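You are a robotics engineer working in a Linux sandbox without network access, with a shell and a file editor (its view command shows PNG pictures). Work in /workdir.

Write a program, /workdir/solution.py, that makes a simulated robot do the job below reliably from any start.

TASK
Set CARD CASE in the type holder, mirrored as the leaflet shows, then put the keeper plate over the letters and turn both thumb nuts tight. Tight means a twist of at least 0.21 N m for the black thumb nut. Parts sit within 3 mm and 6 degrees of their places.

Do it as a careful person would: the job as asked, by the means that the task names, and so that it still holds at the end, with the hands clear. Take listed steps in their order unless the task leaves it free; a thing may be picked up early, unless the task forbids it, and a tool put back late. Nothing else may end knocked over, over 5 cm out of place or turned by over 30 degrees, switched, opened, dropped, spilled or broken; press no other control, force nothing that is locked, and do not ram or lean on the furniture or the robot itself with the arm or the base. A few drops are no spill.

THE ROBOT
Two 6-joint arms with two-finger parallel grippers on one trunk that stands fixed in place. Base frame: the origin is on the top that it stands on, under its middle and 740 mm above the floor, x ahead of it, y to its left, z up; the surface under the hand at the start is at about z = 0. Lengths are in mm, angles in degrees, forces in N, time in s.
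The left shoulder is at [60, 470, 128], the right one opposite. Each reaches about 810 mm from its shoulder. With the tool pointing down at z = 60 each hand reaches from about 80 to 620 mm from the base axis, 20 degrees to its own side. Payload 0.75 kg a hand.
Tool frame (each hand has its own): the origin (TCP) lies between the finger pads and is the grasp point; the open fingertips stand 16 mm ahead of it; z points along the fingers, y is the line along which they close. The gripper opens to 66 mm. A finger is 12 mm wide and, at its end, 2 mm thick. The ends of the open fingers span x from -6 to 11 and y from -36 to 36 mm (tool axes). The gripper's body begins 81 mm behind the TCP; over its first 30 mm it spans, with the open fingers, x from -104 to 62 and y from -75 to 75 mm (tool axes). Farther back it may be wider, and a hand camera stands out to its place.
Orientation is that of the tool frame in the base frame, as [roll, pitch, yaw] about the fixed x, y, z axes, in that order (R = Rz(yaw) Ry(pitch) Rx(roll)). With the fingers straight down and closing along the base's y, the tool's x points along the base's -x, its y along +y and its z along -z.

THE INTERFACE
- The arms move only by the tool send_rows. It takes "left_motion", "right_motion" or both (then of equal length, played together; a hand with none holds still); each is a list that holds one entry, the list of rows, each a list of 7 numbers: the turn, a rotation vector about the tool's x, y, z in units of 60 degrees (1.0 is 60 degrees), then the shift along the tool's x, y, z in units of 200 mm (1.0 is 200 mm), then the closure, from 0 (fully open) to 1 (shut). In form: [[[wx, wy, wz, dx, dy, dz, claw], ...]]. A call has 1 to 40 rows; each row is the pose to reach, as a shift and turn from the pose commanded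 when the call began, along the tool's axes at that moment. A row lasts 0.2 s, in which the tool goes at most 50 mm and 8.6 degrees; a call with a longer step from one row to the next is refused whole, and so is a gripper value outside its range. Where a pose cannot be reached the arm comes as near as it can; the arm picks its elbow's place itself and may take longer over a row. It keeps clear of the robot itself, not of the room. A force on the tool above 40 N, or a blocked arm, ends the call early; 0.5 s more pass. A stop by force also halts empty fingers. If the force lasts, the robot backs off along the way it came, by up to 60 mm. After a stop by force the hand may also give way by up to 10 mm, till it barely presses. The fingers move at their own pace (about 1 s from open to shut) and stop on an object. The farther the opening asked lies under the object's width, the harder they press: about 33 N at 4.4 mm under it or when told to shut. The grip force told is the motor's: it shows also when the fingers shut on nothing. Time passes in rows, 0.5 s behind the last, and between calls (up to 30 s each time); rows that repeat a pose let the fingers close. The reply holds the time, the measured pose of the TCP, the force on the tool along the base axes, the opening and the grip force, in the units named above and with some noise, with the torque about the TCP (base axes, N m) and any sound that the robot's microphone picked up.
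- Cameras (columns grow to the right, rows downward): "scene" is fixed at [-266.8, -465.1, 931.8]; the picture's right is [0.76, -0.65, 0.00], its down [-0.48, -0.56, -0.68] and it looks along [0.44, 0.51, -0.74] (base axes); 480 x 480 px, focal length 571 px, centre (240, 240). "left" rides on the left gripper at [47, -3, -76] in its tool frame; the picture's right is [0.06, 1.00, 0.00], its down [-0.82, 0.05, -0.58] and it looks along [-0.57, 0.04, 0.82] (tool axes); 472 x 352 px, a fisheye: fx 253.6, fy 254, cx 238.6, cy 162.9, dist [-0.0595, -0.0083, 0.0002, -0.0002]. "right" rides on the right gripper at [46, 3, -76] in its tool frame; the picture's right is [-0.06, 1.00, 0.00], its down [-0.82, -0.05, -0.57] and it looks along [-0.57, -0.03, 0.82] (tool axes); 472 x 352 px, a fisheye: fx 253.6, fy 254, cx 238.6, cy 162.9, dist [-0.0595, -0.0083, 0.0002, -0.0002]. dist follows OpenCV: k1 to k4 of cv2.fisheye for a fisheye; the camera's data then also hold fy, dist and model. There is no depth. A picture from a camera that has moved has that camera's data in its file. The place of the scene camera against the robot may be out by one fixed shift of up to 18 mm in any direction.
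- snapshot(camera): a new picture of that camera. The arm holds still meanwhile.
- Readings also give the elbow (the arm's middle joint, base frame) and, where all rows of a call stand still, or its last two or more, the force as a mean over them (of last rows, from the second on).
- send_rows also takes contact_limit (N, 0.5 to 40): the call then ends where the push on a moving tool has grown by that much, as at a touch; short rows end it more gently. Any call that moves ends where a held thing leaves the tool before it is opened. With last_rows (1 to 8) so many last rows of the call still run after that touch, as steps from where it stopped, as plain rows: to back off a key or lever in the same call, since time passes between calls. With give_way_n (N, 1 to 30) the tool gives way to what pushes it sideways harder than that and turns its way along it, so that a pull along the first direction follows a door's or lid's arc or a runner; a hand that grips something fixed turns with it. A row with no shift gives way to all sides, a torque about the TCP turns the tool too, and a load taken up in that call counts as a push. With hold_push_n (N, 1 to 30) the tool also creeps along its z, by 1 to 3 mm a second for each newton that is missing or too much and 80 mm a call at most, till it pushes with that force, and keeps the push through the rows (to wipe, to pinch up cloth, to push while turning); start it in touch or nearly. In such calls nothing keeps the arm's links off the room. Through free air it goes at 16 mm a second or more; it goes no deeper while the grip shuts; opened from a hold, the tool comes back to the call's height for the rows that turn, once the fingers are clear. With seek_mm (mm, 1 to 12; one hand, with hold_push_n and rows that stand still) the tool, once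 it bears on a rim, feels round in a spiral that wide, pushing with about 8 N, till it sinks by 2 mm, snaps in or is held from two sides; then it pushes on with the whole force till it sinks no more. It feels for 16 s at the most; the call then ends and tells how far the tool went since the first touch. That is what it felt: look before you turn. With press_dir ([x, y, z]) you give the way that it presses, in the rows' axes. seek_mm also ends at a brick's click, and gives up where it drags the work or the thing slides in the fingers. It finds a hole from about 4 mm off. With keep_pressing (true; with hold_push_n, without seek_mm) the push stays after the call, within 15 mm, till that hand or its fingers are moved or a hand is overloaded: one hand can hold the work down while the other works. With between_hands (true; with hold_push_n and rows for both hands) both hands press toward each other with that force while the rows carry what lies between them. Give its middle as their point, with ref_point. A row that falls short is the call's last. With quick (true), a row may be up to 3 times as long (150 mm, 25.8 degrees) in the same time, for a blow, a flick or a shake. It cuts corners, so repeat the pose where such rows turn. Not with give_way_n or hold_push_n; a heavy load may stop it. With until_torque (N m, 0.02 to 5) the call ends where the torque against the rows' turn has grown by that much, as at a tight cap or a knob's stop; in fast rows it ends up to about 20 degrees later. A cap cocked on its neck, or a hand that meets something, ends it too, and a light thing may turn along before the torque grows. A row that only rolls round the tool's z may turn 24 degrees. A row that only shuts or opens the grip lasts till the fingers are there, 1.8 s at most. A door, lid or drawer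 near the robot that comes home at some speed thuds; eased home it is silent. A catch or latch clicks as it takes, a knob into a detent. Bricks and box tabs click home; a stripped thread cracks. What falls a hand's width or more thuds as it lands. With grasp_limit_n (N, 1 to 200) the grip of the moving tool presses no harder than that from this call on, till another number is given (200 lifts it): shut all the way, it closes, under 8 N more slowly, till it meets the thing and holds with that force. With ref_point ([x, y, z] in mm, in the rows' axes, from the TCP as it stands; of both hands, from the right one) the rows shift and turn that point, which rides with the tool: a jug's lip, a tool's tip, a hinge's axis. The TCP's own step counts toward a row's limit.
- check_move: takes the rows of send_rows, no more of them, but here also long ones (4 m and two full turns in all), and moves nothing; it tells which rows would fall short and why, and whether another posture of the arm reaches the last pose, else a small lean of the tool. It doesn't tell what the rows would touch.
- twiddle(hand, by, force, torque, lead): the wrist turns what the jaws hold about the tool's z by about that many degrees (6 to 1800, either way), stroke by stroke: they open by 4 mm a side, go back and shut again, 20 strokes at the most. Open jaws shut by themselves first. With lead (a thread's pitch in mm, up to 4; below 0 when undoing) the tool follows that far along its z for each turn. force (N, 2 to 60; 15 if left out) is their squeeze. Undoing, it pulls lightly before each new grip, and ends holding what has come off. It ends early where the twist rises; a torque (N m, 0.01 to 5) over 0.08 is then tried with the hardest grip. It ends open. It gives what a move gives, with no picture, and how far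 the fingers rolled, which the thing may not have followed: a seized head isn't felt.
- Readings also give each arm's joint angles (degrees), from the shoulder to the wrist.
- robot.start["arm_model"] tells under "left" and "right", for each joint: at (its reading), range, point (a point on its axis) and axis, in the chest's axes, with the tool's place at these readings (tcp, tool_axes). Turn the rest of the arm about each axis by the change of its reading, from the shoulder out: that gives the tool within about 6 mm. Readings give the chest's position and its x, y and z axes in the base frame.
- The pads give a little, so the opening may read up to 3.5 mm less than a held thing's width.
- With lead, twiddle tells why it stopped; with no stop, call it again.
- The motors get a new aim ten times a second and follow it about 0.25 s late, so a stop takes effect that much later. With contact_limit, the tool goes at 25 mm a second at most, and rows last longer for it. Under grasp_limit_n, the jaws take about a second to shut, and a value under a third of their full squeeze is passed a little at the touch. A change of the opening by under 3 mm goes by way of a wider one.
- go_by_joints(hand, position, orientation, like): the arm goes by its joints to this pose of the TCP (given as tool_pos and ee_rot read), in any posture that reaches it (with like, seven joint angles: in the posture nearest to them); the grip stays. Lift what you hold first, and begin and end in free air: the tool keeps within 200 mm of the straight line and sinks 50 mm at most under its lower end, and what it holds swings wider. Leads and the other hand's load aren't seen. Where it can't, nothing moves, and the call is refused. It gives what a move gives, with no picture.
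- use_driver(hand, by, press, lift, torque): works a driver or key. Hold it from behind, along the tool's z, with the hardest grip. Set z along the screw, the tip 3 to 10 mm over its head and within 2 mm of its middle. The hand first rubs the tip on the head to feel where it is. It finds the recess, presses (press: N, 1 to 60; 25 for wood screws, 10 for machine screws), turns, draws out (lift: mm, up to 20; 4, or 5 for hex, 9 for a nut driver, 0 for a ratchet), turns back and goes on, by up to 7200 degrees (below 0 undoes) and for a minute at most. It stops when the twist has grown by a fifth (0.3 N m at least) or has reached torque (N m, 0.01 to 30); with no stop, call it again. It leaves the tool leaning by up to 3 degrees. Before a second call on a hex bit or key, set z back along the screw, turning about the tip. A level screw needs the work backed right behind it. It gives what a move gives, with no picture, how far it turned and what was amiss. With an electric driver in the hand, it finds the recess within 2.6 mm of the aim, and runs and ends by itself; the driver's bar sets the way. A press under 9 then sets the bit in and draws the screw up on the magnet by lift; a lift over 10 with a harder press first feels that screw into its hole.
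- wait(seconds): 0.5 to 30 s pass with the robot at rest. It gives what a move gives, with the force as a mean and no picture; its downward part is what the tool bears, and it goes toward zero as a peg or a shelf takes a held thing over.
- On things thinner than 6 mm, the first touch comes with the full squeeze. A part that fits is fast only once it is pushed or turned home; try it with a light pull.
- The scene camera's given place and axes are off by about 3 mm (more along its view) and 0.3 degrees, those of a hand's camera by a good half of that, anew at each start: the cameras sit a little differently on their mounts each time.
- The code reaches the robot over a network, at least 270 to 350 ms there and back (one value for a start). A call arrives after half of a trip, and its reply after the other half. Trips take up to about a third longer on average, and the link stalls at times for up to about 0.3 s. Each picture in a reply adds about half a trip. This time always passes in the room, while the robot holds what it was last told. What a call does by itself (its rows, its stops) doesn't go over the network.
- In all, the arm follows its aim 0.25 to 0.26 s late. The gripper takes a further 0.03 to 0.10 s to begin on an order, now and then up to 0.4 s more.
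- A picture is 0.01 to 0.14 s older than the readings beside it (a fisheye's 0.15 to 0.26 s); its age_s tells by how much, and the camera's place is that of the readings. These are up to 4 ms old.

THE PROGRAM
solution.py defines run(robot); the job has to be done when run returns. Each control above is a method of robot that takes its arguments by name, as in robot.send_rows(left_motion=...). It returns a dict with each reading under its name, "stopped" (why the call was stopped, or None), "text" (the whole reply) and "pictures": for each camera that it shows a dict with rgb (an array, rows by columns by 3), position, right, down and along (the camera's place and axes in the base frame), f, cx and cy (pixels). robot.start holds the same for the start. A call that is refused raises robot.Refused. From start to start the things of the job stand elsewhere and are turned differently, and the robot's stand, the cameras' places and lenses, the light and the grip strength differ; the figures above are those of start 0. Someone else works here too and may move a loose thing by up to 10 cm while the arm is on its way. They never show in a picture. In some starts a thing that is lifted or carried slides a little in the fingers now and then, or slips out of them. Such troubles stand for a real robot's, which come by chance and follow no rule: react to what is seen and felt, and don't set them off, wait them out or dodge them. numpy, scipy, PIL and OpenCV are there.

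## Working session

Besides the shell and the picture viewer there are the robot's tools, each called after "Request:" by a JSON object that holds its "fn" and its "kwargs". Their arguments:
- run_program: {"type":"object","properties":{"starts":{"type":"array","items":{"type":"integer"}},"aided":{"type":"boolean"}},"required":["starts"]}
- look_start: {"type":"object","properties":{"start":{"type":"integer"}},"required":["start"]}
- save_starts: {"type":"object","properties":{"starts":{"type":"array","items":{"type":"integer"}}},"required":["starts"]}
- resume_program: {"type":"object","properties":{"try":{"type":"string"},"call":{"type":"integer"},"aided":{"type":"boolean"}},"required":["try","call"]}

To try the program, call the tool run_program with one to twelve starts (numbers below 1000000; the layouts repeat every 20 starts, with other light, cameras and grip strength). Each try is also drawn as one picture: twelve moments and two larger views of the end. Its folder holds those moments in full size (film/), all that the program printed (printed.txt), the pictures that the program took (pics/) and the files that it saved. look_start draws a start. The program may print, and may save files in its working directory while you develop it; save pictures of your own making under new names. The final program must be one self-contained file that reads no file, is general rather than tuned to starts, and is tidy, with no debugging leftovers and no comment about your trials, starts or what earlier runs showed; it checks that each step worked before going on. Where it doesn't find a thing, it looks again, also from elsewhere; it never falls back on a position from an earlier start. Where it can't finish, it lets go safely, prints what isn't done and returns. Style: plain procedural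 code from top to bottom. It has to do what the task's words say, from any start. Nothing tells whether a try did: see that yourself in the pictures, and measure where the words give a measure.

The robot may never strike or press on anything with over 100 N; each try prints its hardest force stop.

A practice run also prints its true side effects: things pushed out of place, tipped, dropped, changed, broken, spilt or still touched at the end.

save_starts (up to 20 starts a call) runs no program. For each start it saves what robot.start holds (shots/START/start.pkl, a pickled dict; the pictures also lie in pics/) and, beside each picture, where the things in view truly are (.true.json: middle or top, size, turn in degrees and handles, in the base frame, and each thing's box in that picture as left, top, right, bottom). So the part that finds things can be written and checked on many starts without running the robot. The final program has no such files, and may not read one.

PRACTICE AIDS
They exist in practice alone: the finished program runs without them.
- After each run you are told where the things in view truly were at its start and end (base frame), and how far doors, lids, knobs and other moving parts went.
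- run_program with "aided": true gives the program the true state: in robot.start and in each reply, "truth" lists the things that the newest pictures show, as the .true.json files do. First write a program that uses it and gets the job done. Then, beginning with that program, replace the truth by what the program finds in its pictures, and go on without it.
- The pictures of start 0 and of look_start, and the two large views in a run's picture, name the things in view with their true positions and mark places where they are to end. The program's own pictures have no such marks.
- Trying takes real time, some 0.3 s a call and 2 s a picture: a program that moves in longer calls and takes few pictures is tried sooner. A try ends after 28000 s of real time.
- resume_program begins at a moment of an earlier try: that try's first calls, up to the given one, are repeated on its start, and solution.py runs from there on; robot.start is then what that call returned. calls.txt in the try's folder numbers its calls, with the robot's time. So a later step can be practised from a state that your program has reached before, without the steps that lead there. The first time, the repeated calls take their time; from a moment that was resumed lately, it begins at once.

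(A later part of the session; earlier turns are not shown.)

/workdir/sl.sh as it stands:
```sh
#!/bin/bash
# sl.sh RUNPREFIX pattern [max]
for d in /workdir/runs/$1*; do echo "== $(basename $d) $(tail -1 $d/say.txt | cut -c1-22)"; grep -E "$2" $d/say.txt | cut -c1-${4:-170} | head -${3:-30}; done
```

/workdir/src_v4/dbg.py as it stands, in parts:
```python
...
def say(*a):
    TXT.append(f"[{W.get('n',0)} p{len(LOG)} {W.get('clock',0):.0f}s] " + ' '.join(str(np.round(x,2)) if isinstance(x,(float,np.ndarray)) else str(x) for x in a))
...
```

Request:
{"fn": "run_program", "kwargs": {"starts": [112,113,114,115,116,117,118,119,120,121,122,123]}}

```text
start 112: the program ran to its end; ended at 1529 s after 800 calls; force stops 0; side effects: none; picture: runs/021_start112/film.png
truly, at the start (base frame, mm): brass letter c block middle [131.0, -32.0, 13.0], turned 32.0 degrees; brass letter a block middle [389.0, 54.0, 13.0], turned -65.0 degrees; brass letter r block middle [203.0, 79.0, 13.0], turned -171.0 degrees; brass letter d block middle [340.0, 29.0, 13.0], turned 56.0 degrees; brass letter c block middle [289.0, -213.0, 13.0], turned -13.0 degrees; brass letter a block middle [349.0, -191.0, 13.0], turned -173.0 degrees; brass letter s block middle [241.0, 173.0, 13.0], turned 55.0 degrees; brass letter e block middle [102.0, 230.0, 13.0], turned -156.0 degrees; blue keeper plate middle [248.0, -418.0, 18.0], turned -5.0 degrees; black thumb nut middle [181.0, -130.0, 8.0], turned 26.0 degrees; black thumb nut middle [70.0, 38.0, 8.0], turned -99.0 degrees; brass letter p block middle [265.0, -275.0, 13.0], turned -85.0 degrees; brass letter n block middle [360.0, 185.0, 13.0], turned -94.0 degrees; plate rest middle [248.0, -418.0, 7.0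], turned -96.0 degrees; leaflet middle [573.0, -145.0, 133.0], turned -86.0 degrees
truly, at the end (base frame, mm): brass letter c block middle [265.0, -72.0, 19.0], turned -89.0 degrees; brass letter a block middle [265.0, -55.0, 19.0], turned -90.0 degrees; brass letter r block middle [295.0, -41.0, 19.0], turned -90.0 degrees; brass letter d block middle [295.0, -25.0, 19.0], turned -90.0 degrees; brass letter c block middle [295.0, -74.0, 19.0], turned -90.0 degrees; brass letter a block middle [295.0, -57.0, 19.0], turned -90.0 degrees; brass letter s block middle [265.0, -40.0, 19.0], turned -90.0 degrees; brass letter e block middle [265.0, -26.0, 19.0], turned -90.0 degrees; blue keeper plate middle [281.0, -49.0, 22.0], turned 90.0 degrees; black thumb nut middle [280.0, -110.0, 34.0], turned 85.0 degrees; black thumb nut middle [280.0, 10.0, 34.0], turned -159.0 degrees; plate rest middle [248.0, -418.0, 7.0], turned -96.0 degrees; brass letter p block middle [265.0, -275.0, 13.0], turned -85.0 degrees

start 113: the program ran to its end; ended at 1492 s after 771 calls; force stops 0; side effects: none; picture: runs/021_start113/film.png
truly, at the start (base frame, mm): brass letter c block middle [224.0, 425.0, 13.0], turned 50.0 degrees; brass letter a block middle [348.0, -65.0, 13.0], turned -15.0 degrees; brass letter r block middle [90.0, 106.0, 13.0], turned -28.0 degrees; brass letter d block middle [350.0, -153.0, 13.0], turned 164.0 degrees; brass letter c block middle [133.0, -138.0, 13.0], turned -102.0 degrees; brass letter a block middle [161.0, 12.0, 13.0], turned 125.0 degrees; brass letter s block middle [421.0, 170.0, 13.0], turned 110.0 degrees; brass letter e block middle [258.0, 281.0, 13.0], turned 41.0 degrees; blue keeper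 plate middle [339.0, -313.0, 18.0], turned 2.0 degrees; black thumb nut middle [418.0, -94.0, 8.0], turned -162.0 degrees; black thumb nut middle [333.0, -17.0, 8.0], turned -17.0 degrees; brass letter p block middle [265.0, -175.0, 13.0], turned -85.0 degrees; leaflet middle [589.0, -21.0, 133.0], turned -87.0 degrees; brass letter n block middle [360.0, 285.0, 13.0], turned -94.0 degrees; plate rest middle [339.0, -313.0, 7.0], turned -89.0 degrees
truly, at the end (base frame, mm): brass letter c block middle [295.0, 25.0, 19.0], turned -90.0 degrees; brass letter a block middle [265.0, 44.0, 19.0], turned -90.0 degrees; brass letter r block middle [295.0, 57.0, 19.0], turned -90.0 degrees; brass letter d block middle [295.0, 73.0, 19.0], turned -90.0 degrees; brass letter c block middle [265.0, 27.0, 19.0], turned -90.0 degrees; brass letter a block middle [295.0, 41.0, 19.0], turned -90.0 degrees; brass letter s block middle [265.0, 59.0, 19.0], turned -90.0 degrees; brass letter e block middle [265.0, 73.0, 19.0], turned -90.0 degrees; blue keeper plate middle [280.0, 51.0, 22.0], turned -90.0 degrees; black thumb nut middle [280.0, -10.0, 34.0], turned -75.0 degrees; black thumb nut middle [280.0, 110.0, 34.0], turned 10.0 degrees; plate rest middle [339.0, -313.0, 7.0], turned -89.0 degrees; brass letter n block middle [360.0, 285.0, 13.0], turned -94.0 degrees

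start 114: the program ran to its end; ended at 1414 s after 728 calls; force stops 0; side effects: none; picture: runs/021_start114/film.png
truly, at the start (base frame, mm): brass letter c block middle [169.0, 384.0, 13.0], turned 144.0 degrees; brass letter a block middle [38.0, 156.0, 13.0], turned 134.0 degrees; brass letter r block middle [282.0, 414.0, 13.0], turned -35.0 degrees; brass letter d block middle [345.0, 18.0, 13.0], turned 122.0 degrees; brass letter c block middle [322.0, -149.0, 13.0], turned -106.0 degrees; brass letter a block middle [149.0, 173.0, 13.0], turned 171.0 degrees; brass letter s block middle [154.0, -37.0, 13.0], turned -94.0 degrees; brass letter e block middle [81.0, 202.0, 13.0], turned -165.0 degrees; blue keeper plate middle [222.0, -257.0, 18.0], turned 12.0 degrees; black thumb nut middle [213.0, 431.0, 8.0], turned 38.0 degrees; black thumb nut middle [420.0, -193.0, 8.0], turned 179.0 degrees; brass letter n block middle [310.0, 335.0, 13.0], turned -94.0 degrees; brass letter p block middle [215.0, -125.0, 13.0], turned -85.0 degrees; leaflet middle [540.0, 78.0, 133.0], turned -93.0 degrees; plate rest middle [222.0, -257.0, 7.0], turned -79.0 degrees
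truly, at the end (base frame, mm): brass letter c block middle [245.0, 75.0, 19.0], turned -90.0 degrees; brass letter a block middle [215.0, 94.0, 19.0], turned -90.0 degrees; brass letter r block middle [245.0, 108.0, 19.0], turned -90.0 degrees; brass letter d block middle [245.0, 125.0, 19.0], turned -90.0 degrees; brass letter c block middle [215.0, 77.0, 19.0], turned -90.0 degrees; brass letter a block middle [245.0, 91.0, 19.0], turned -90.0 degrees; brass letter s block middle [215.0, 109.0, 19.0], turned -90.0 degrees; brass letter e block middle [215.0, 123.0, 19.0], turned -90.0 degrees; blue keeper plate middle [230.0, 100.0, 22.0], turned -90.0 degrees; black thumb nut middle [230.0, 160.0, 34.0], turned 61.0 degrees; black thumb nut middle [230.0, 40.0, 34.0], turned 70.0 degrees; brass letter n block middle [310.0, 335.0, 13.0], turned -94.0 degrees; plate rest middle [222.0, -257.0, 7.0], turned -79.0 degrees

start 115: the program ran to its end; ended at 1799 s after 935 calls; force stops 0; side effects: none; picture: runs/021_start115/film.png
truly, at the start (base frame, mm): brass letter c block middle [202.0, 280.0, 13.0], turned 131.0 degrees; brass letter r block middle [152.0, -179.0, 13.0], turned -92.0 degrees; brass letter d block middle [81.0, -177.0, 13.0], turned 137.0 degrees; brass letter c block middle [232.0, 12.0, 13.0], turned -117.0 degrees; brass letter a block middle [18.0, -77.0, 13.0], turned -21.0 degrees; brass letter s block middle [84.0, 189.0, 13.0], turned -70.0 degrees; brass letter e block middle [280.0, 23.0, 13.0], turned 20.0 degrees; blue keeper plate middle [208.0, -280.0, 18.0], turned 2.0 degrees; black thumb nut middle [161.0, 153.0, 8.0], turned -103.0 degrees; black thumb nut middle [262.0, -152.0, 8.0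], turned -16.0 degrees; leaflet middle [426.0, -49.0, 133.0], turned -89.0 degrees; plate rest middle [208.0, -280.0, 7.0], turned -89.0 degrees; brass letter n block middle [210.0, 235.0, 13.0], turned -94.0 degrees; brass letter p block middle [115.0, -225.0, 13.0], turned -85.0 degrees
truly, at the end (base frame, mm): brass letter c block middle [145.0, -25.0, 19.0], turned -90.0 degrees; brass letter a block middle [145.0, -9.0, 19.0], turned -90.0 degrees; brass letter r block middle [145.0, 7.0, 19.0], turned -90.0 degrees; brass letter d block middle [145.0, 23.0, 19.0], turned -90.0 degrees; brass letter c block middle [115.0, -23.0, 19.0], turned -90.0 degrees; brass letter a block middle [115.0, -6.0, 19.0], turned -90.0 degrees; brass letter s block middle [115.0, 9.0, 19.0], turned -90.0 degrees; brass letter e block middle [115.0, 23.0, 19.0], turned -90.0 degrees; blue keeper plate middle [130.0, 0.0, 22.0], turned -90.0 degrees; black thumb nut middle [130.0, 60.0, 34.0], turned 7.0 degrees; black thumb nut middle [130.0, -60.0, 34.0], turned 17.0 degrees; plate rest middle [208.0, -280.0, 7.0], turned -89.0 degrees; brass letter n block middle [210.0, 235.0, 13.0], turned -94.0 degrees; brass letter p block middle [115.0, -225.0, 13.0], turned -85.0 degrees

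start 116: the program ran to its end; ended at 1191 s after 615 calls; force stops 0; side effects: none; picture: runs/021_start116/film.png
truly, at the start (base frame, mm): brass letter c block middle [290.0, 291.0, 13.0], turned -178.0 degrees; brass letter a block middle [316.0, 347.0, 13.0], turned 22.0 degrees; brass letter r block middle [452.0, 183.0, 13.0], turned 41.0 degrees; brass letter d block middle [354.0, -24.0, 13.0], turned -84.0 degrees; brass letter c block middle [410.0, 71.0, 13.0], turned 178.0 degrees; brass letter a block middle [189.0, 97.0, 13.0], turned 97.0 degrees; brass letter s block middle [262.0, 105.0, 13.0], turned 124.0 degrees; brass letter e block middle [351.0, 282.0, 13.0], turned 99.0 degrees; blue keeper plate middle [329.0, -250.0, 18.0], turned 9.0 degrees; black thumb nut middle [377.0, 223.0, 8.0], turned -58.0 degrees; black thumb nut middle [90.0, 157.0, 8.0], turned 161.0 degrees; brass letter p block middle [315.0, -125.0, 13.0], turned -85.0 degrees; plate rest middle [329.0, -250.0, 7.0], turned -82.0 degrees; brass letter n block middle [410.0, 335.0, 13.0], turned -94.0 degrees; leaflet middle [621.0, 165.0, 133.0], turned -80.0 degrees
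truly, at the end (base frame, mm): brass letter c block middle [345.0, 75.0, 19.0], turned -90.0 degrees; brass letter a block middle [345.0, 91.0, 19.0], turned -90.0 degrees; brass letter r block middle [345.0, 107.0, 19.0], turned -90.0 degrees; brass letter d block middle [345.0, 123.0, 19.0], turned -90.0 degrees; brass letter c block middle [315.0, 77.0, 19.0], turned -90.0 degrees; brass letter a block middle [315.0, 94.0, 19.0], turned -90.0 degrees; brass letter s block middle [315.0, 109.0, 19.0], turned -90.0 degrees; brass letter e block middle [315.0, 123.0, 19.0], turned -90.0 degrees; blue keeper plate middle [330.0, 101.0, 22.0], turned -90.0 degrees; black thumb nut middle [330.0, 40.0, 34.0], turned -7.0 degrees; black thumb nut middle [330.0, 160.0, 34.0], turned -91.0 degrees; brass letter n block middle [410.0, 335.0, 13.0], turned -94.0 degrees; plate rest middle [329.0, -250.0, 7.0], turned -82.0 degrees

start 117: the program ran to its end; ended at 1346 s after 682 calls; force stops 0; side effects: none; picture: runs/021_start117/film.png
truly, at the start (base frame, mm): brass letter c block middle [364.0, 169.0, 13.0], turned -119.0 degrees; brass letter a block middle [284.0, 455.0, 13.0], turned -47.0 degrees; brass letter r block middle [185.0, 286.0, 13.0], turned -46.0 degrees; brass letter d block middle [249.0, -81.0, 13.0], turned -94.0 degrees; brass letter c block middle [403.0, 115.0, 13.0], turned -169.0 degrees; brass letter a block middle [45.0, -159.0, 13.0], turned -27.0 degrees; brass letter s block middle [234.0, 174.0, 13.0], turned -168.0 degrees; brass letter e block middle [75.0, 166.0, 13.0], turned -80.0 degrees; blue keeper plate middle [282.0, -246.0, 18.0], turned -14.0 degrees; black thumb nut middle [172.0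, 92.0, 8.0], turned -90.0 degrees; black thumb nut middle [341.0, -112.0, 8.0], turned -104.0 degrees; brass letter n block middle [360.0, 285.0, 13.0], turned -94.0 degrees; brass letter p block middle [265.0, -175.0, 13.0], turned -85.0 degrees; leaflet middle [576.0, -9.0, 133.0], turned -93.0 degrees; plate rest middle [282.0, -246.0, 7.0], turned -105.0 degrees
truly, at the end (base frame, mm): brass letter c block middle [295.0, 25.0, 19.0], turned -90.0 degrees; brass letter a block middle [295.0, 41.0, 19.0], turned -90.0 degrees; brass letter r block middle [295.0, 57.0, 19.0], turned -90.0 degrees; brass letter d block middle [295.0, 73.0, 19.0], turned -90.0 degrees; brass letter c block middle [265.0, 27.0, 19.0], turned -90.0 degrees; brass letter a block middle [265.0, 44.0, 19.0], turned -90.0 degrees; brass letter s block middle [265.0, 59.0, 19.0], turned -90.0 degrees; brass letter e block middle [265.0, 73.0, 19.0], turned -90.0 degrees; blue keeper plate middle [280.0, 51.0, 22.0], turned 90.0 degrees; black thumb nut middle [280.0, 110.0, 34.0], turned -7.0 degrees; black thumb nut middle [280.0, -10.0, 34.0], turned -20.0 degrees; brass letter n block middle [360.0, 285.0, 13.0], turned -94.0 degrees; plate rest middle [282.0, -246.0, 7.0], turned -105.0 degrees

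start 118: the program ran to its end; ended at 1219 s after 638 calls; force stops 0; side effects: none; picture: runs/021_start118/film.png
truly, at the start (base frame, mm): brass letter c block middle [289.0, 334.0, 13.0], turned -131.0 degrees; brass letter a block middle [165.0, -21.0, 13.0], turned 140.0 degrees; brass letter r block middle [167.0, 125.0, 13.0], turned -82.0 degrees; brass letter d block middle [251.0, 40.0, 13.0], turned -64.0 degrees; brass letter c block middle [130.0, -131.0, 13.0], turned 113.0 degrees; brass letter a block middle [419.0, 35.0, 13.0], turned 35.0 degrees; brass letter s block middle [177.0, 73.0, 13.0], turned -10.0 degrees; brass letter e block middle [319.0, 296.0, 13.0], turned 159.0 degrees; blue keeper plate middle [299.0, -301.0, 18.0], turned -7.0 degrees; black thumb nut middle [375.0, -155.0, 8.0], turned 134.0 degrees; black thumb nut middle [412.0, 109.0, 8.0], turned 59.0 degrees; brass letter p block middle [315.0, -225.0, 13.0], turned -85.0 degrees; plate rest middle [299.0, -301.0, 7.0], turned -98.0 degrees; brass letter n block middle [410.0, 235.0, 13.0], turned -94.0 degrees; leaflet middle [638.0, -12.0, 133.0], turned -87.0 degrees
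truly, at the end (base frame, mm): brass letter c block middle [315.0, -21.0, 19.0], turned -90.0 degrees; brass letter a block middle [345.0, -7.0, 19.0], turned -90.0 degrees; brass letter r block middle [345.0, 9.0, 19.0], turned -90.0 degrees; brass letter d block middle [345.0, 25.0, 19.0], turned -90.0 degrees; brass letter c block middle [345.0, -24.0, 19.0], turned -90.0 degrees; brass letter a block middle [315.0, -5.0, 19.0], turned -90.0 degrees; brass letter s block middle [315.0, 11.0, 19.0], turned -90.0 degrees; brass letter e block middle [315.0, 24.0, 19.0], turned -90.0 degrees; blue keeper plate middle [331.0, 0.0, 22.0], turned 90.0 degrees; black thumb nut middle [330.0, -60.0, 34.0], turned -144.0 degrees; black thumb nut middle [330.0, 60.0, 34.0], turned 118.0 degrees; plate rest middle [299.0, -301.0, 7.0], turned -98.0 degrees; brass letter p block middle [315.0, -225.0, 13.0], turned -85.0 degrees; brass letter n block middle [410.0, 235.0, 13.0], turned -94.0 degrees

start 119: the program ran to its end; ended at 1140 s after 584 calls; force stops 0; side effects: none; picture: runs/021_start119/film.png
truly, at the start (base frame, mm): brass letter c block middle [256.0, 461.0, 13.0], turned -77.0 degrees; brass letter a block middle [77.0, 8.0, 13.0], turned 36.0 degrees; brass letter r block middle [58.0, 315.0, 13.0], turned 178.0 degrees; brass letter d block middle [294.0, 147.0, 13.0], turned 68.0 degrees; brass letter c block middle [117.0, 2.0, 13.0], turned -170.0 degrees; brass letter a block middle [108.0, -120.0, 13.0], turned -151.0 degrees; brass letter s block middle [251.0, 224.0, 13.0], turned -166.0 degrees; brass letter e block middle [65.0, 217.0, 13.0], turned -91.0 degrees; blue keeper plate middle [279.0, -248.0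, 18.0], turned -7.0 degrees; black thumb nut middle [330.0, -40.0, 8.0], turned -100.0 degrees; black thumb nut middle [283.0, 66.0, 8.0], turned -93.0 degrees; plate rest middle [279.0, -248.0, 7.0], turned -98.0 degrees; brass letter n block middle [260.0, 335.0, 13.0], turned -94.0 degrees
truly, at the end (base frame, mm): brass letter c block middle [195.0, 75.0, 19.0], turned -90.0 degrees; brass letter a block middle [195.0, 91.0, 19.0], turned -90.0 degrees; brass letter r block middle [195.0, 107.0, 19.0], turned -90.0 degrees; brass letter d block middle [195.0, 123.0, 19.0], turned -90.0 degrees; brass letter c block middle [165.0, 77.0, 19.0], turned -90.0 degrees; brass letter a block middle [165.0, 93.0, 19.0], turned -90.0 degrees; brass letter s block middle [165.0, 109.0, 19.0], turned -90.0 degrees; brass letter e block middle [165.0, 124.0, 19.0], turned -90.0 degrees; blue keeper plate middle [180.0, 100.0, 22.0], turned 90.0 degrees; black thumb nut middle [180.0, 40.0, 34.0], turned -42.0 degrees; black thumb nut middle [180.0, 160.0, 34.0], turned -30.0 degrees; brass letter n block middle [260.0, 335.0, 13.0], turned -94.0 degrees; plate rest middle [279.0, -248.0, 7.0], turned -98.0 degrees

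start 120: the program ran to its end; ended at 1115 s after 581 calls; force stops 0; side effects: none; picture: runs/021_start120/film.png
truly, at the start (base frame, mm): brass letter c block middle [128.0, 160.0, 13.0], turned -141.0 degrees; brass letter a block middle [102.0, 69.0, 13.0], turned 142.0 degrees; brass letter r block middle [188.0, 445.0, 13.0], turned 13.0 degrees; brass letter d block middle [123.0, -121.0, 13.0], turned 70.0 degrees; brass letter c block middle [319.0, 71.0, 13.0], turned 107.0 degrees; brass letter a block middle [300.0, -9.0, 13.0], turned -175.0 degrees; brass letter s block middle [175.0, -43.0, 13.0], turned -72.0 degrees; brass letter e block middle [233.0, 368.0, 13.0], turned -156.0 degrees; blue keeper plate middle [268.0, -257.0, 18.0], turned -4.0 degrees; black thumb nut middle [260.0, -46.0, 8.0], turned -177.0 degrees; black thumb nut middle [329.0, 252.0, 8.0], turned 96.0 degrees; plate rest middle [268.0, -257.0, 7.0], turned -95.0 degrees; brass letter n block middle [310.0, 335.0, 13.0], turned -94.0 degrees; leaflet middle [489.0, 102.0, 133.0], turned -94.0 degrees; brass letter p block middle [215.0, -125.0, 13.0], turned -85.0 degrees
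truly, at the end (base frame, mm): brass letter c block middle [245.0, 75.0, 19.0], turned -90.0 degrees; brass letter a block middle [245.0, 91.0, 19.0], turned -90.0 degrees; brass letter r block middle [245.0, 108.0, 19.0], turned -90.0 degrees; brass letter d block middle [245.0, 124.0, 19.0], turned -90.0 degrees; brass letter c block middle [215.0, 77.0, 19.0], turned -90.0 degrees; brass letter a block middle [215.0, 94.0, 19.0], turned -90.0 degrees; brass letter s block middle [215.0, 109.0, 19.0], turned -90.0 degrees; brass letter e block middle [215.0, 123.0, 19.0], turned -90.0 degrees; blue keeper plate middle [230.0, 99.0, 22.0], turned 90.0 degrees; black thumb nut middle [230.0, 40.0, 34.0], turned -112.0 degrees; black thumb nut middle [230.0, 160.0, 34.0], turned 142.0 degrees; brass letter n block middle [310.0, 335.0, 13.0], turned -94.0 degrees; plate rest middle [268.0, -257.0, 7.0], turned -95.0 degrees

start 121: the program ran to its end; ended at 1916 s after 970 calls; force stops 0; side effects: none; picture: runs/021_start121/film.png
truly, at the start (base frame, mm): brass letter c block middle [331.0, 213.0, 13.0], turned 177.0 degrees; brass letter a block middle [182.0, 16.0, 13.0], turned -164.0 degrees; brass letter r block middle [296.0, 229.0, 13.0], turned -82.0 degrees; brass letter d block middle [316.0, -100.0, 13.0], turned 63.0 degrees; brass letter c block middle [188.0, -163.0, 13.0], turned -84.0 degrees; brass letter a block middle [344.0, 129.0, 13.0], turned -157.0 degrees; brass letter s block middle [160.0, 254.0, 13.0], turned 18.0 degrees; brass letter e block middle [393.0, 245.0, 13.0], turned 10.0 degrees; blue keeper plate middle [212.0, -297.0, 18.0], turned 1.0 degrees; black thumb nut middle [301.0, 424.0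, 8.0], turned -161.0 degrees; black thumb nut middle [416.0, -247.0, 8.0], turned 105.0 degrees; brass letter n block middle [360.0, 285.0, 13.0], turned -94.0 degrees; leaflet middle [539.0, 78.0, 133.0], turned -97.0 degrees; brass letter p block middle [265.0, -175.0, 13.0], turned -85.0 degrees; plate rest middle [212.0, -297.0, 7.0], turned -90.0 degrees
truly, at the end (base frame, mm): brass letter c block middle [295.0, 25.0, 19.0], turned -90.0 degrees; brass letter a block middle [265.0, 44.0, 19.0], turned -90.0 degrees; brass letter r block middle [295.0, 58.0, 19.0], turned -90.0 degrees; brass letter d block middle [295.0, 73.0, 19.0], turned -90.0 degrees; brass letter c block middle [265.0, 27.0, 19.0], turned -90.0 degrees; brass letter a block middle [295.0, 41.0, 19.0], turned -90.0 degrees; brass letter s block middle [265.0, 59.0, 19.0], turned -91.0 degrees; brass letter e block middle [265.0, 73.0, 19.0], turned -91.0 degrees; blue keeper plate middle [281.0, 51.0, 22.0], turned -90.0 degrees; black thumb nut middle [280.0, 110.0, 34.0], turned -140.0 degrees; black thumb nut middle [280.0, -10.0, 34.0], turned -155.0 degrees; plate rest middle [212.0, -296.0, 7.0], turned -90.0 degrees; brass letter n block middle [360.0, 285.0, 13.0], turned -94.0 degrees

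start 122: the program ran to its end; ended at 1266 s after 676 calls; force stops 0; side effects: none; picture: runs/021_start122/film.png
truly, at the start (base frame, mm): brass letter c block middle [129.0, 264.0, 13.0], turned 29.0 degrees; brass letter a block middle [290.0, -63.0, 13.0], turned -143.0 degrees; brass letter r block middle [286.0, 265.0, 13.0], turned 98.0 degrees; brass letter d block middle [130.0, -318.0, 13.0], turned 30.0 degrees; brass letter c block middle [71.0, -68.0, 13.0], turned 29.0 degrees; brass letter a block middle [194.0, 147.0, 13.0], turned -70.0 degrees; brass letter s block middle [256.0, 142.0, 13.0], turned -142.0 degrees; brass letter e block middle [83.0, -16.0, 13.0], turned -122.0 degrees; blue keeper plate middle [314.0, -382.0, 18.0], turned 10.0 degrees; black thumb nut middle [19.0, 122.0, 8.0], turned 167.0 degrees; black thumb nut middle [211.0, -254.0, 8.0], turned 167.0 degrees; brass letter n block middle [260.0, 185.0, 13.0], turned -94.0 degrees; leaflet middle [491.0, -41.0, 133.0], turned -88.0 degrees; brass letter p block middle [165.0, -275.0, 13.0], turned -85.0 degrees; plate rest middle [314.0, -382.0, 7.0], turned -81.0 degrees
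truly, at the end (base frame, mm): brass letter c block middle [165.0, -71.0, 19.0], turned -90.0 degrees; brass letter a block middle [195.0, -57.0, 19.0], turned -90.0 degrees; brass letter r block middle [195.0, -41.0, 19.0], turned -90.0 degrees; brass letter d block middle [195.0, -25.0, 19.0], turned -90.0 degrees; brass letter c block middle [195.0, -74.0, 19.0], turned -90.0 degrees; brass letter a block middle [165.0, -55.0, 19.0], turned -90.0 degrees; brass letter s block middle [165.0, -40.0, 19.0], turned -90.0 degrees; brass letter e block middle [165.0, -26.0, 19.0], turned -90.0 degrees; blue keeper plate middle [181.0, -49.0, 22.0], turned 90.0 degrees; black thumb nut middle [180.0, 10.0, 34.0], turned -149.0 degrees; black thumb nut middle [180.0, -110.0, 34.0], turned -112.0 degrees; plate rest middle [314.0, -382.0, 7.0], turned -81.0 degrees; brass letter p block middle [165.0, -275.0, 13.0], turned -85.0 degrees

start 123: the program ran to its end; ended at 1629 s after 855 calls; force stops 0; side effects: none; picture: runs/021_start123/film.png
truly, at the start (base frame, mm): brass letter c block middle [445.0, 260.0, 13.0], turned -84.0 degrees; brass letter a block middle [308.0, -103.0, 13.0], turned 90.0 degrees; brass letter r block middle [395.0, -67.0, 13.0], turned 152.0 degrees; brass letter d block middle [426.0, 50.0, 13.0], turned -171.0 degrees; brass letter c block middle [216.0, -241.0, 13.0], turned 67.0 degrees; brass letter a block middle [399.0, 125.0, 13.0], turned -97.0 degrees; brass letter s block middle [329.0, 370.0, 13.0], turned -102.0 degrees; brass letter e block middle [292.0, 284.0, 13.0], turned 27.0 degrees; blue keeper plate middle [446.0, -355.0, 18.0], turned -11.0 degrees; black thumb nut middle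 [509.0, 227.0, 8.0], turned 149.0 degrees; black thumb nut middle [114.0, -268.0, 8.0], turned -51.0 degrees; brass letter n block middle [410.0, 235.0, 13.0], turned -94.0 degrees; brass letter p block middle [315.0, -225.0, 13.0], turned -85.0 degrees; plate rest middle [446.0, -355.0, 7.0], turned -102.0 degrees; leaflet middle [651.0, 16.0, 133.0], turned -90.0 degrees
truly, at the end (base frame, mm): brass letter c block middle [345.0, -25.0, 19.0], turned -90.0 degrees; brass letter a block middle [315.0, -6.0, 19.0], turned -90.0 degrees; brass letter r block middle [345.0, 7.0, 19.0], turned -90.0 degrees; brass letter d block middle [345.0, 24.0, 19.0], turned -90.0 degrees; brass letter c block middle [315.0, -23.0, 19.0], turned -90.0 degrees; brass letter a block middle [345.0, -9.0, 19.0], turned -90.0 degrees; brass letter s block middle [315.0, 9.0, 19.0], turned -90.0 degrees; brass letter e block middle [315.0, 23.0, 19.0], turned -90.0 degrees; blue keeper plate middle [330.0, 1.0, 22.0], turned 90.0 degrees; black thumb nut middle [330.0, 60.0, 34.0], turned -125.0 degrees; black thumb nut middle [330.0, -60.0, 34.0], turned 4.0 degrees; plate rest middle [446.0, -355.0, 7.0], turned -102.0 degrees; brass letter p block middle [315.0, -225.0, 13.0], turned -85.0 degrees; brass letter n block middle [410.0, 235.0, 13.0], turned -94.0 degrees
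```

```bash
cd /workdir && ./sl.sh 021 "SETBACK|raise|held thing|limit|twists|Traceback" 16 130 | head -150; for d in runs/021_*; do echo "$d: $(cat $d/printed.txt | head -3)"; done
```

```text
== 021_start112 [799 p124 1524s] nut 0
[191 p46 359s] SETBACK the fingers missed the letter 
[480 p90 919s] send_rows STOP stopped in row 17 (right hand): the held thing left the tool; the commanded pose is now the measured
[480 p90 919s] SETBACK the right arm was stopped on its way 
[697 p118 1326s]   twists [0.12 0.25 0.34 0.36 0.29 0.31 0.23 0.24 0.15 0.25 0.39 0.45 0.54] 2.31
[794 p123 1517s]   twists [0.12 0.31 0.41 0.41 0.36 0.39 0.37 0.3  0.32 0.24 0.3  0.38 0.47] 1.23
== 021_start113 [770 p102 1485s] nut 1
[270 p56 520s] SETBACK the fingers missed the letter 
[634 p96 1244s]   twists [0.12 0.14 0.23 0.28 0.26 0.34 0.4  0.42 0.44 0.44 0.46] 0.77
[738 p101 1446s]   twists [0.12 0.17 0.24 0.26 0.31 0.36 0.38 0.41 0.43 0.44 0.4  0.43 0.44 0.33] 3.09
[762 p101 1475s]   twists [0.12 0.4  0.35 0.33 0.36 0.29 0.22 0.24 0.17 0.16 0.24 0.38 0.38 0.38] 1.06
== 021_start114 [727 p101 1408s] nut 0
[155 p41 304s] send_rows STOP stopped in row 9 (left hand): the held thing left the tool; the commanded pose is now the measured o
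[155 p41 304s] SETBACK the left arm was stopped on its way 
[472 p87 907s] send_rows STOP stopped in row 11 (right hand): the held thing left the tool; the commanded pose is now the measured
[593 p92 1148s]   twists [0.12 0.21 0.29 0.26 0.17 0.31 0.32 0.4  0.34 0.41 0.48] 1.57
[723 p100 1402s]   twists [0.12 0.25 0.32 0.35 0.34 0.47] 1.2
== 021_start115 [934 p154 1792s] nut 1
[117 p38 229s] send_rows STOP stopped in row 13 (left hand): the held thing left the tool; the commanded pose is now the measured 
[117 p38 229s] SETBACK the left arm was stopped on its way 
[175 p58 357s] SETBACK lacks parts
[254 p77 516s] send_rows STOP stopped in row 9 (left hand): the held thing left the tool; the commanded pose is now the measured o
[254 p77 516s] SETBACK the left arm was stopped on its way 
[401 p104 814s] SETBACK the letter is not where it was 
[788 p148 1537s]   twists [0.12 0.29 0.33 0.38 0.37 0.23 0.31 0.27 0.14 0.22 0.32 0.44 0.44 0.46] 2.21
[926 p153 1781s]   twists [0.12 0.36 0.36 0.42 0.33 0.27 0.32 0.24 0.2  0.16 0.32 0.43 0.47] 0.37
== 021_start116 [614 p79 1184s] nut 0.
[522 p73 1009s]   twists [0.12 0.28 0.25 0.34 0.4  0.42 0.48] 1.46
[610 p78 1179s]   twists [0.12 0.27 0.31 0.34 0.44 0.47] 0.3
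== 021_start117 [681 p102 1339s] nut 0
[120 p41 246s] SETBACK lacks parts
[566 p96 1111s]   twists [0.12 0.27 0.37 0.39 0.47] 0.59
[673 p101 1328s]   twists [0.12 0.32 0.34 0.38 0.3  0.31 0.22 0.21 0.43 0.49] 0.71
== 021_start118 [637 p83 1213s] nut 1.
[503 p77 972s]   twists [0.12 0.34 0.4  0.46] 1.98
[629 p82 1202s]   twists [0.12 0.24 0.3  0.24 0.19 0.29 0.4  0.35 0.48] 0.56
== 021_start119 [583 p81 1133s] nut 0.
[497 p75 958s]   twists [0.12 0.26 0.3  0.21 0.17 0.28 0.37 0.37 0.51] 4.79
[579 p80 1128s]   twists [0.12 0.28 0.39 0.46] 0.76
== 021_start120 [580 p81 1109s] nut 0.
[480 p75 918s]   twists [0.12 0.24 0.26 0.4  0.45] 1.73
[573 p80 1099s]   twists [0.12 0.28 0.37 0.41 0.51] 1.43
== 021_start121 [969 p145 1909s] nut 1
[185 p47 364s] SETBACK the letter is not where it was 
[265 p66 530s] send_rows STOP stopped in row 1 (left hand): the held thing left the tool; the commanded pose is now the measured o
[265 p66 530s] SETBACK the left arm was stopped on its way 
[335 p87 686s] raise right [ 106.87 -212.92    2.57] 18.83
[508 p106 1031s] SETBACK the letter does not go into the slot 
[805 p139 1632s]   twists [0.12 0.18 0.23 0.24 0.34 0.32 0.36 0.39 0.37 0.39 0.22 0.26 0.26 0.33] 5.03
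[827 p139 1660s]   twists [0.12 0.3  0.25 0.24 0.19 0.18 0.1  0.17 0.28 0.43 0.42 0.34 0.36 0.27] 2.38
[924 p144 1852s]   twists [0.12 0.28 0.28 0.25 0.23 0.17 0.16 0.1  0.12 0.17 0.24 0.27 0.28 0.2 ] 2.55
[948 p144 1883s]   twists [0.12 0.11 0.16 0.27 0.28 0.34 0.31 0.28 0.25 0.23 0.16 0.14 0.13 0.21] 1.31
[965 p144 1904s]   twists [0.12 0.24 0.36 0.35 0.43 0.36 0.39 0.38 0.35 0.35 0.03 0.12 0.15 0.17] 2.24
== 021_start122 [675 p89 1260s] nut 0.
[544 p83 1032s]   twists [0.12 0.2  0.28 0.34 0.4  0.44 0.36 0.36 0.27 0.31 0.31 0.21 0.13 0.3 ] 1.2
[563 p83 1055s]   twists [0.12 0.31 0.27 0.28 0.24 0.2  0.29 0.38 0.53] 0.14
[668 p88 1251s]   twists [0.12 0.32 0.44 0.45 0.36 0.39 0.34 0.25 0.22 0.25 0.42 0.56] 0.47
== 021_start123 [854 p128 1623s] nut 1
[120 p41 240s] SETBACK lacks parts
[276 p69 529s] send_rows STOP stopped in row 9 (left hand): the held thing left the tool; the commanded pose is now the measured o
[276 p69 529s] SETBACK the left arm was stopped on its way 
[344 p90 676s] raise left [216.87 267.42   2.31] 13.9
[727 p122 1393s]   twists [0.12 0.33 0.35 0.4  0.35 0.45 0.19 0.44 0.56] 3.47
[846 p127 1613s]   twists [0.12 0.25 0.18 0.15 0.18 0.32 0.28 0.36 0.46] 1.59
runs/021_start112: 
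runs/021_start113: 
runs/021_start114: 
runs/021_start115: 
runs/021_start116: 
runs/021_start117: 
runs/021_start118: 
runs/021_start119: 
runs/021_start120: 
runs/021_start121: 
runs/021_start122: 
runs/021_start123: 
```

```bash
cd /workdir && grep -v check_move runs/021_start114/say.txt | grep -B8 -A10 "^\[472 " | cut -c1-190; echo ......; grep -v check_move runs/021_start112/say.txt | grep -B4 -A8 "fingers missed" | cut -c1-260; echo ......; grep -v check_move runs/021_start113/say.txt | grep -B4 -A8 "fingers missed" | cut -c1-260
```

```text
[447 p84 852s] seated? S 0.92 0.0 0.0
[447 p84 852s] seated? S 0.94 0.0 -0.0
[447 p84 852s] seated? E 0.94 -0.5 0.0
[447 p84 852s] seated? E 0.93 -0.5 0.0
[452 p85 869s] locate plate 0.74 [ 0.21 -0.1  -0.7  -0.02  0.78 -0.15]
[459 p85 882s] pick right plate width 55.4 56.0 tilt 10.0 [-0.   -0.71 19.18]
[465 p87 894s] in hand plate 0.7 [ 2.13 -0.02  6.31] 8.82 [ 7.1  -0.02 25.21] 55.2
[471 p87 904s] work in [0 0] [-0.9   1.25 17.62]
[472 p87 907s] send_rows STOP stopped in row 11 (right hand): the held thing left the tool; the commanded pose is now the measured one []
[472 p87 907s] work in [0 0] [ 0.35 -3.27 11.45]
[474 p87 914s] plate down [ 1.59  1.86 14.9 ]
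[476 p87 918s] plate down [ 3.91  3.17 11.87]
[478 p87 925s] plate down [2.82 2.56 8.91]
[480 p87 932s] plate down [1.68 4.66 9.31]
[482 p87 936s] plate down [ 0.78 -0.32  1.59]
[486 p88 942s] plate laid 0.55 [-0.05  1.83 -0.69 -0.47 -2.41 -0.  ]
[490 p89 954s] read nut 0.59 0.83 1.03 [213.12 428.98]
[499 p90 965s] in hand nut 0.55 [-1.57  0.25  2.76] 0.0 [-1.42  1.17 23.75] 39.5
[501 p90 970s] pick left nut width 26.7 27.6 tilt 0.0 [-0.  -0.  21.3]
[503 p91 972s] in hand nut 0.52 [ 0.73  0.3  -0.76] 0.0 [ 0.28  0.3  19.43] 26.7
......
[178 p44 337s]   at [0.04 4.25 2.14 0.94 0.2  0.07] [ 3.1  5.9 -3. ]
[183 p45 345s] seated? R 0.96 0.0 0.5
[186 p46 350s] read A [(0.96, 'A'), (0.73, 'P')] [ 351.99 -194.7  -175.18]
[191 p46 359s] pick right A width 0.0 15.0 tilt 10.0 [-0.71  0.   32.68]
[191 p46 359s] SETBACK the fingers missed the letter 
[218 p57 408s] plate laid 0.0 [-0.  0. -0. -0.  0.  0.]
[224 p59 416s] seated? D 0.91 0.0 -0.5
[224 p59 416s] seated? D 0.92 -0.5 0.0
[224 p59 416s] seated? R 0.96 0.0 0.5
[224 p59 416s] seated? R 0.97 -0.5 0.5
[224 p59 416s] seated? A 0.41 12.5 -1.0
[224 p59 416s] seated? A 0.3 -11.0 -10.0
[224 p59 416s] seated? C 0.28 7.5 -9.0
......
[253 p54 486s] relay right [170.   0. -90.]
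[256 p55 489s] in hand letter 0.89 [-0.82 -0.14  4.76] 0.29 [ 1.95 -0.14 36.82] 14.1
[265 p56 512s] read C [(0.93, 'C'), (0.72, 'D')] [170.79   0.52 -90.08]
[270 p56 520s] pick left C width 0.0 15.0 tilt 10.0 [ 0.71 -0.   32.68]
[270 p56 520s] SETBACK the fingers missed the letter 
[297 p67 571s] plate laid 0.0 [ 0.  0.  0. -0. -0. -0.]
[303 p69 579s] seated? C 0.91 0.0 -0.0
[303 p69 579s] seated? C 0.94 0.0 0.5
[303 p69 579s] seated? A 0.97 0.5 -0.0
[303 p69 579s] seated? A 0.97 0.0 0.0
[303 p69 579s] seated? R 0.96 0.0 0.5
[303 p69 579s] seated? R 0.96 0.0 0.5
[303 p69 579s] seated? D 0.95 0.0 0.0
```

```bash
cd /workdir && grep -v check_move runs/021_start121/say.txt | grep -B42 -A26 "does not go into" | cut -c1-170
```

```text
[382 p92 784s]   at [ 0.67 -1.67  1.83  1.17  0.02  0.03] [ 4.5 -4.8 -1.9]
[387 p93 792s] seated? D 0.95 -0.5 -0.0
[391 p94 804s] read C [(0.95, 'C'), (0.73, 'D')] [ 179.09 -163.66  -83.17]
[397 p94 814s] pick right C width 14.0 15.0 tilt 0.0 [-3.6  0.  32.3]
[398 p94 816s] relay right [155. -45. -90.]
[401 p95 819s] in hand letter 0.82 [-1.94 -0.01  1.96] 0.52 [ 2.54 -0.01 34.23] 14.0
[410 p96 843s] read C [(0.94, 'C'), (0.73, 'D')] [153.62 -45.49 -90.11]
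[417 p96 855s] pick left C width 14.3 15.0 tilt 10.0 [ 0.71 -0.   32.68]
[422 p97 862s] in hand letter 0.84 [-1.63  0.02  3.05] 3.68 [ 4.76  0.02 34.52] 14.3
[426 p97 870s]   at [-3.41  4.95  9.2   3.6  -0.27 -0.04] [-0.4 -1.1  4.2]
[427 p97 872s]   at [ 0.24  5.03  4.46  3.76  0.24 -0.23] [-4.5  5.6  1.1]
[428 p97 874s]   at [ 0.92  6.16  1.22  1.14 -0.15 -0.21] [ 3.9 -6.6 -2.5]
[433 p98 883s] seated? C 0.91 -1.5 0.0
[436 p99 888s] read A [(0.98, 'A'), (0.77, 'P')] [ 168.81   18.56 -165.35]
[440 p99 896s] pick left A width 14.3 15.0 tilt 10.0 [ 0.71 -0.   32.68]
[445 p100 904s] in hand letter 0.84 [-0.52  0.05  2.15] 3.59 [ 4.94  0.05 34.19] 14.3
[449 p100 912s]   at [-1.38  4.66 10.11  3.58  0.13  0.16] [0.7 0.1 3.4]
[450 p100 915s]   at [ 0.22  3.77  5.59  3.5  -0.07  0.04] [-3.5  4.2  0.4]
[451 p100 916s]   at [0.59 3.65 2.12 0.88 0.05 0.12] [ 4.4 -5.6 -2.8]
[456 p101 925s] seated? A 0.95 0.0 0.5
[459 p102 932s] read S [(0.94, 'S'), (0.75, 'P')] [151.56 254.96  21.71]
[464 p102 941s] pick left S width 14.0 15.0 tilt 10.0 [ 0.01 -0.   32.68]
[469 p103 952s] in hand letter 0.87 [-1.64  0.01  3.89] 3.42 [ 4.59  0.01 36.47] 14.0
[475 p103 962s]   at [-3.    5.01 10.3   3.63 -0.09 -0.06] [ 0.3 -1.1  1.4]
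[476 p103 965s]   at [ 0.6   3.36  7.59  3.45 -0.18 -0.14] [-5.3  5.4  0.5]
[477 p103 967s]   at [ 1.56  1.51  9.57  3.74 -0.28 -0.29] [-5.1  4.9  2.5]
[479 p103 972s]   at [ 2.68  0.85  9.34  0.61 -1.44 -0.21] [ 4.1 -4.7  4.1]
[482 p104 975s] in hand letter 0.76 [-0.19  0.09  0.87] 3.48 [ 4.4   0.1  37.34] 14.0
[484 p104 980s]   at [-1.73  5.7   9.35  3.55 -0.02  0.14] [ 0.6 -1.1  2.3]
[485 p104 983s]   at [ 0.82  2.83  8.92  3.36 -0.19 -0.02] [-3.9  4.3  2.2]
[486 p104 985s]   at [ 4.31  1.89  9.31  3.57 -0.19 -0.06] [-2.9  5.5  1.4]
[488 p104 991s]   at [ 6.7   2.26  9.11  0.44 -1.24  0.26] [ 5.5 -4.8  3.9]
[491 p105 994s] in hand letter 0.83 [ 0.8  -0.06  2.34] 3.37 [ 5.2   0.04 39.68] 14.0
[494 p105 1000s]   at [-2.55  5.68  8.85  3.5   0.05 -0.13] [ 0.1 -0.4  0.6]
[495 p105 1002s]   at [ 1.12  3.38  8.42  3.5  -0.14 -0.23] [-3.6  4.9  1.5]
[496 p105 1005s]   at [ 1.73  2.98  8.83  3.62 -0.02 -0.54] [-4.8  5.1  1. ]
[498 p105 1010s]   at [ 6.52  2.68  8.69  0.47 -1.29  0.27] [ 4.4 -3.7  4.5]
[501 p106 1014s] in hand letter 0.82 [-0.03  0.02  0.45] 3.43 [ 5.17  0.06 40.13] 14.0
[503 p106 1018s]   at [-2.59  4.59  7.76  3.43 -0.32 -0.01] [-0.5  0.1  3. ]
[504 p106 1021s]   at [ 4.28  1.87  8.82  3.15 -0.58 -0.24] [-3.1  4.9  1.8]
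[505 p106 1024s]   at [ 8.19  0.24  8.88  3.23 -0.89  0.03] [-2.9  3.2  1. ]
[507 p106 1029s]   at [ 7.25  1.86  8.25  0.4  -1.16  0.66] [ 4.5 -4.6  3.6]
[508 p106 1031s] SETBACK the letter does not go into the slot 
[520 p107 1051s] read S [(0.92, 'S'), (0.77, 'P')] [167.85 242.72 -59.94]
[546 p118 1101s] plate laid 0.0 [-0. -0.  0. -0.  0.  0.]
[552 p120 1110s] seated? C 0.92 0.0 0.0
[552 p120 1110s] seated? C 0.95 0.0 0.0
[552 p120 1110s] seated? A 0.95 0.0 0.0
[552 p120 1110s] seated? A 0.97 0.0 0.0
[552 p120 1110s] seated? R 0.95 0.0 0.0
[552 p120 1110s] seated? R 0.96 0.0 0.5
[552 p120 1110s] seated? D 0.93 -0.0 0.0
[552 p120 1110s] seated? D 0.93 -0.5 0.0
[552 p120 1110s] seated? C 0.94 0.0 0.0
[552 p120 1110s] seated? C 0.95 -0.0 0.0
[552 p120 1110s] seated? A 0.95 0.0 0.5
[552 p120 1110s] seated? A 0.97 0.0 0.0
[552 p120 1110s] seated? S 0.33 -7.0 0.5
[552 p120 1110s] seated? S 0.39 1.0 -0.5
[552 p120 1110s] seated? E 0.47 -1.0 5.0
[552 p120 1110s] seated? E 0.48 4.0 4.0
[556 p121 1129s] read nut 0.59 0.91 1.01 [ 406.89 -247.13]
[560 p122 1138s] read nut 0.52 0.86 1.06 [293.66 423.99]
[560 p122 1138s] [('plate', 203, -297, 14, 0), ('P', 256, -176, 0, 0), ('E', 384, 245, 0, 0), ('S', 168, 243, 0, 0), ('N', 352, 285, 0, 0), ('nut', 407, -247, 0, 0), ('nu
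[563 p123 1142s] read S [(0.94, 'S'), (0.72, 'P')] [168.01 242.51 -60.2 ]
[572 p123 1157s] pick left S width 14.0 15.0 tilt 10.0 [ 0.01 -0.   32.68]
[577 p124 1165s] in hand letter 0.86 [-2.   -0.05  3.94] 3.64 [ 3.43 -0.05 35.78] 14.0
[583 p124 1175s]   at [-2.1   5.24 10.08  3.43 -0.    0.01] [0.1 0.8 2.4]
[584 p124 1177s]   at [ 2.97  3.1   9.02  3.44 -0.5  -0.03] [-3.1  4.4  0.6]
```

```bash
cd /workdir && grep -v check_move runs/021_start121/say.txt | grep -A22 "^\[577 " | cut -c1-150; python3 - <<'E'
import glob,re,collections
cnt=collections.Counter(); rows=[]
for f in sorted(glob.glob('/workdir/runs/02[01]*/say.txt')+glob.glob('/workdir/runs/01[89]*/say.txt')):
    L=open(f).read().split('\n'); n=0; kind=None; prev=''
    for l in L:
        if '] pick' in l: n=0; kind=l.split()[4:6]
        if '  at [' in l and 'in hand' in prev: n+=1
        if 'seated?' in l and n:
            cnt[n]+=1
            if n>1: rows.append((f.split('/')[3],kind,n))
            n=0
        if 'check_move' not in l: prev=l
print(cnt); print(rows)
E
```

```text
[577 p124 1165s] in hand letter 0.86 [-2.   -0.05  3.94] 3.64 [ 3.43 -0.05 35.78] 14.0
[583 p124 1175s]   at [-2.1   5.24 10.08  3.43 -0.    0.01] [0.1 0.8 2.4]
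[584 p124 1177s]   at [ 2.97  3.1   9.02  3.44 -0.5  -0.03] [-3.1  4.4  0.6]
[585 p124 1180s]   at [ 6.04  3.54  8.96  3.28 -0.06 -0.25] [-3.9  4.3  1.7]
[587 p124 1185s]   at [ 6.15  2.73  8.57  0.38 -1.06  0.64] [ 4.8 -4.5  2.6]
[590 p125 1188s] in hand letter 0.85 [0.06 0.05 0.01] 3.46 [ 3.49  0.   35.79] 14.0
[593 p125 1194s]   at [-0.12  5.68  9.05  3.26 -0.12  0.26] [-0.1  0.   1.4]
[594 p125 1197s]   at [ 0.4   1.58  7.31  3.56 -0.42 -0.13] [-4.1  3.   0.9]
[595 p125 1199s]   at [ 0.45  4.74  0.65  0.98 -0.01  0.07] [ 3.2 -6.7 -2.6]
[600 p126 1208s] seated? S 0.94 -0.5 0.0
[603 p127 1214s] read E [(0.92, 'E'), (0.7, 'P')] [384.66 244.54   9.61]
[608 p127 1223s] pick left E width 14.0 15.0 tilt 10.0 [-0.19 -0.   32.68]
[613 p128 1233s] in hand letter 0.82 [-1.55 -0.02  4.97] 3.35 [ 4.15 -0.02 37.3 ] 14.0
[617 p128 1241s]   at [-1.58 -2.31  8.19  3.51  0.2  -0.25] [1.1 0.1 2.9]
[618 p128 1243s]   at [ 0.78 -2.15  6.78  3.71  0.08 -0.01] [-6.5  8.9  1.8]
[619 p128 1245s]   at [ 0.59 -1.47  1.38  0.82  0.22 -0.04] [ 3.9 -5.9 -2.4]
[624 p129 1254s] seated? E 0.92 0.0 0.0
[630 p131 1263s] seated? C 0.91 0.0 0.0
[630 p131 1263s] seated? C 0.95 -0.0 -0.0
[630 p131 1263s] seated? A 0.97 0.0 0.0
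[630 p131 1263s] seated? A 0.97 0.0 -0.0
[630 p131 1263s] seated? R 0.95 0.0 -0.0
[630 p131 1263s] seated? R 0.96 0.0 0.5
Counter({1: 343, 2: 14, 3: 2, 4: 2})
[('018_start12', ['right', 'S'], 2), ('018_start12', ['right', 'A'], 2), ('018_start2', ['right', 'D'], 2), ('018_start2', ['right', 'R'], 3), ('018_start2', ['right', 'C'], 2), ('018_start3', ['left', 'C'], 2), ('018_start3', ['left', 'C'], 2), ('018_start3', ['left', 'E'], 2), ('018_start4', ['left', 'D'], 2), ('018_start5', ['right', 'D'], 2), ('018_start5', ['right', 'A'], 2), ('020_start103', ['left', 'C'], 2), ('020_start105', ['right', 'C'], 4), ('021_start112', ['right', 'S'], 2), ('021_start117', ['left', 'E'], 2), ('021_start121', ['left', 'S'], 4), ('021_start121', ['left', 'S'], 2), ('021_start123', ['left', 'D'], 3)]
```

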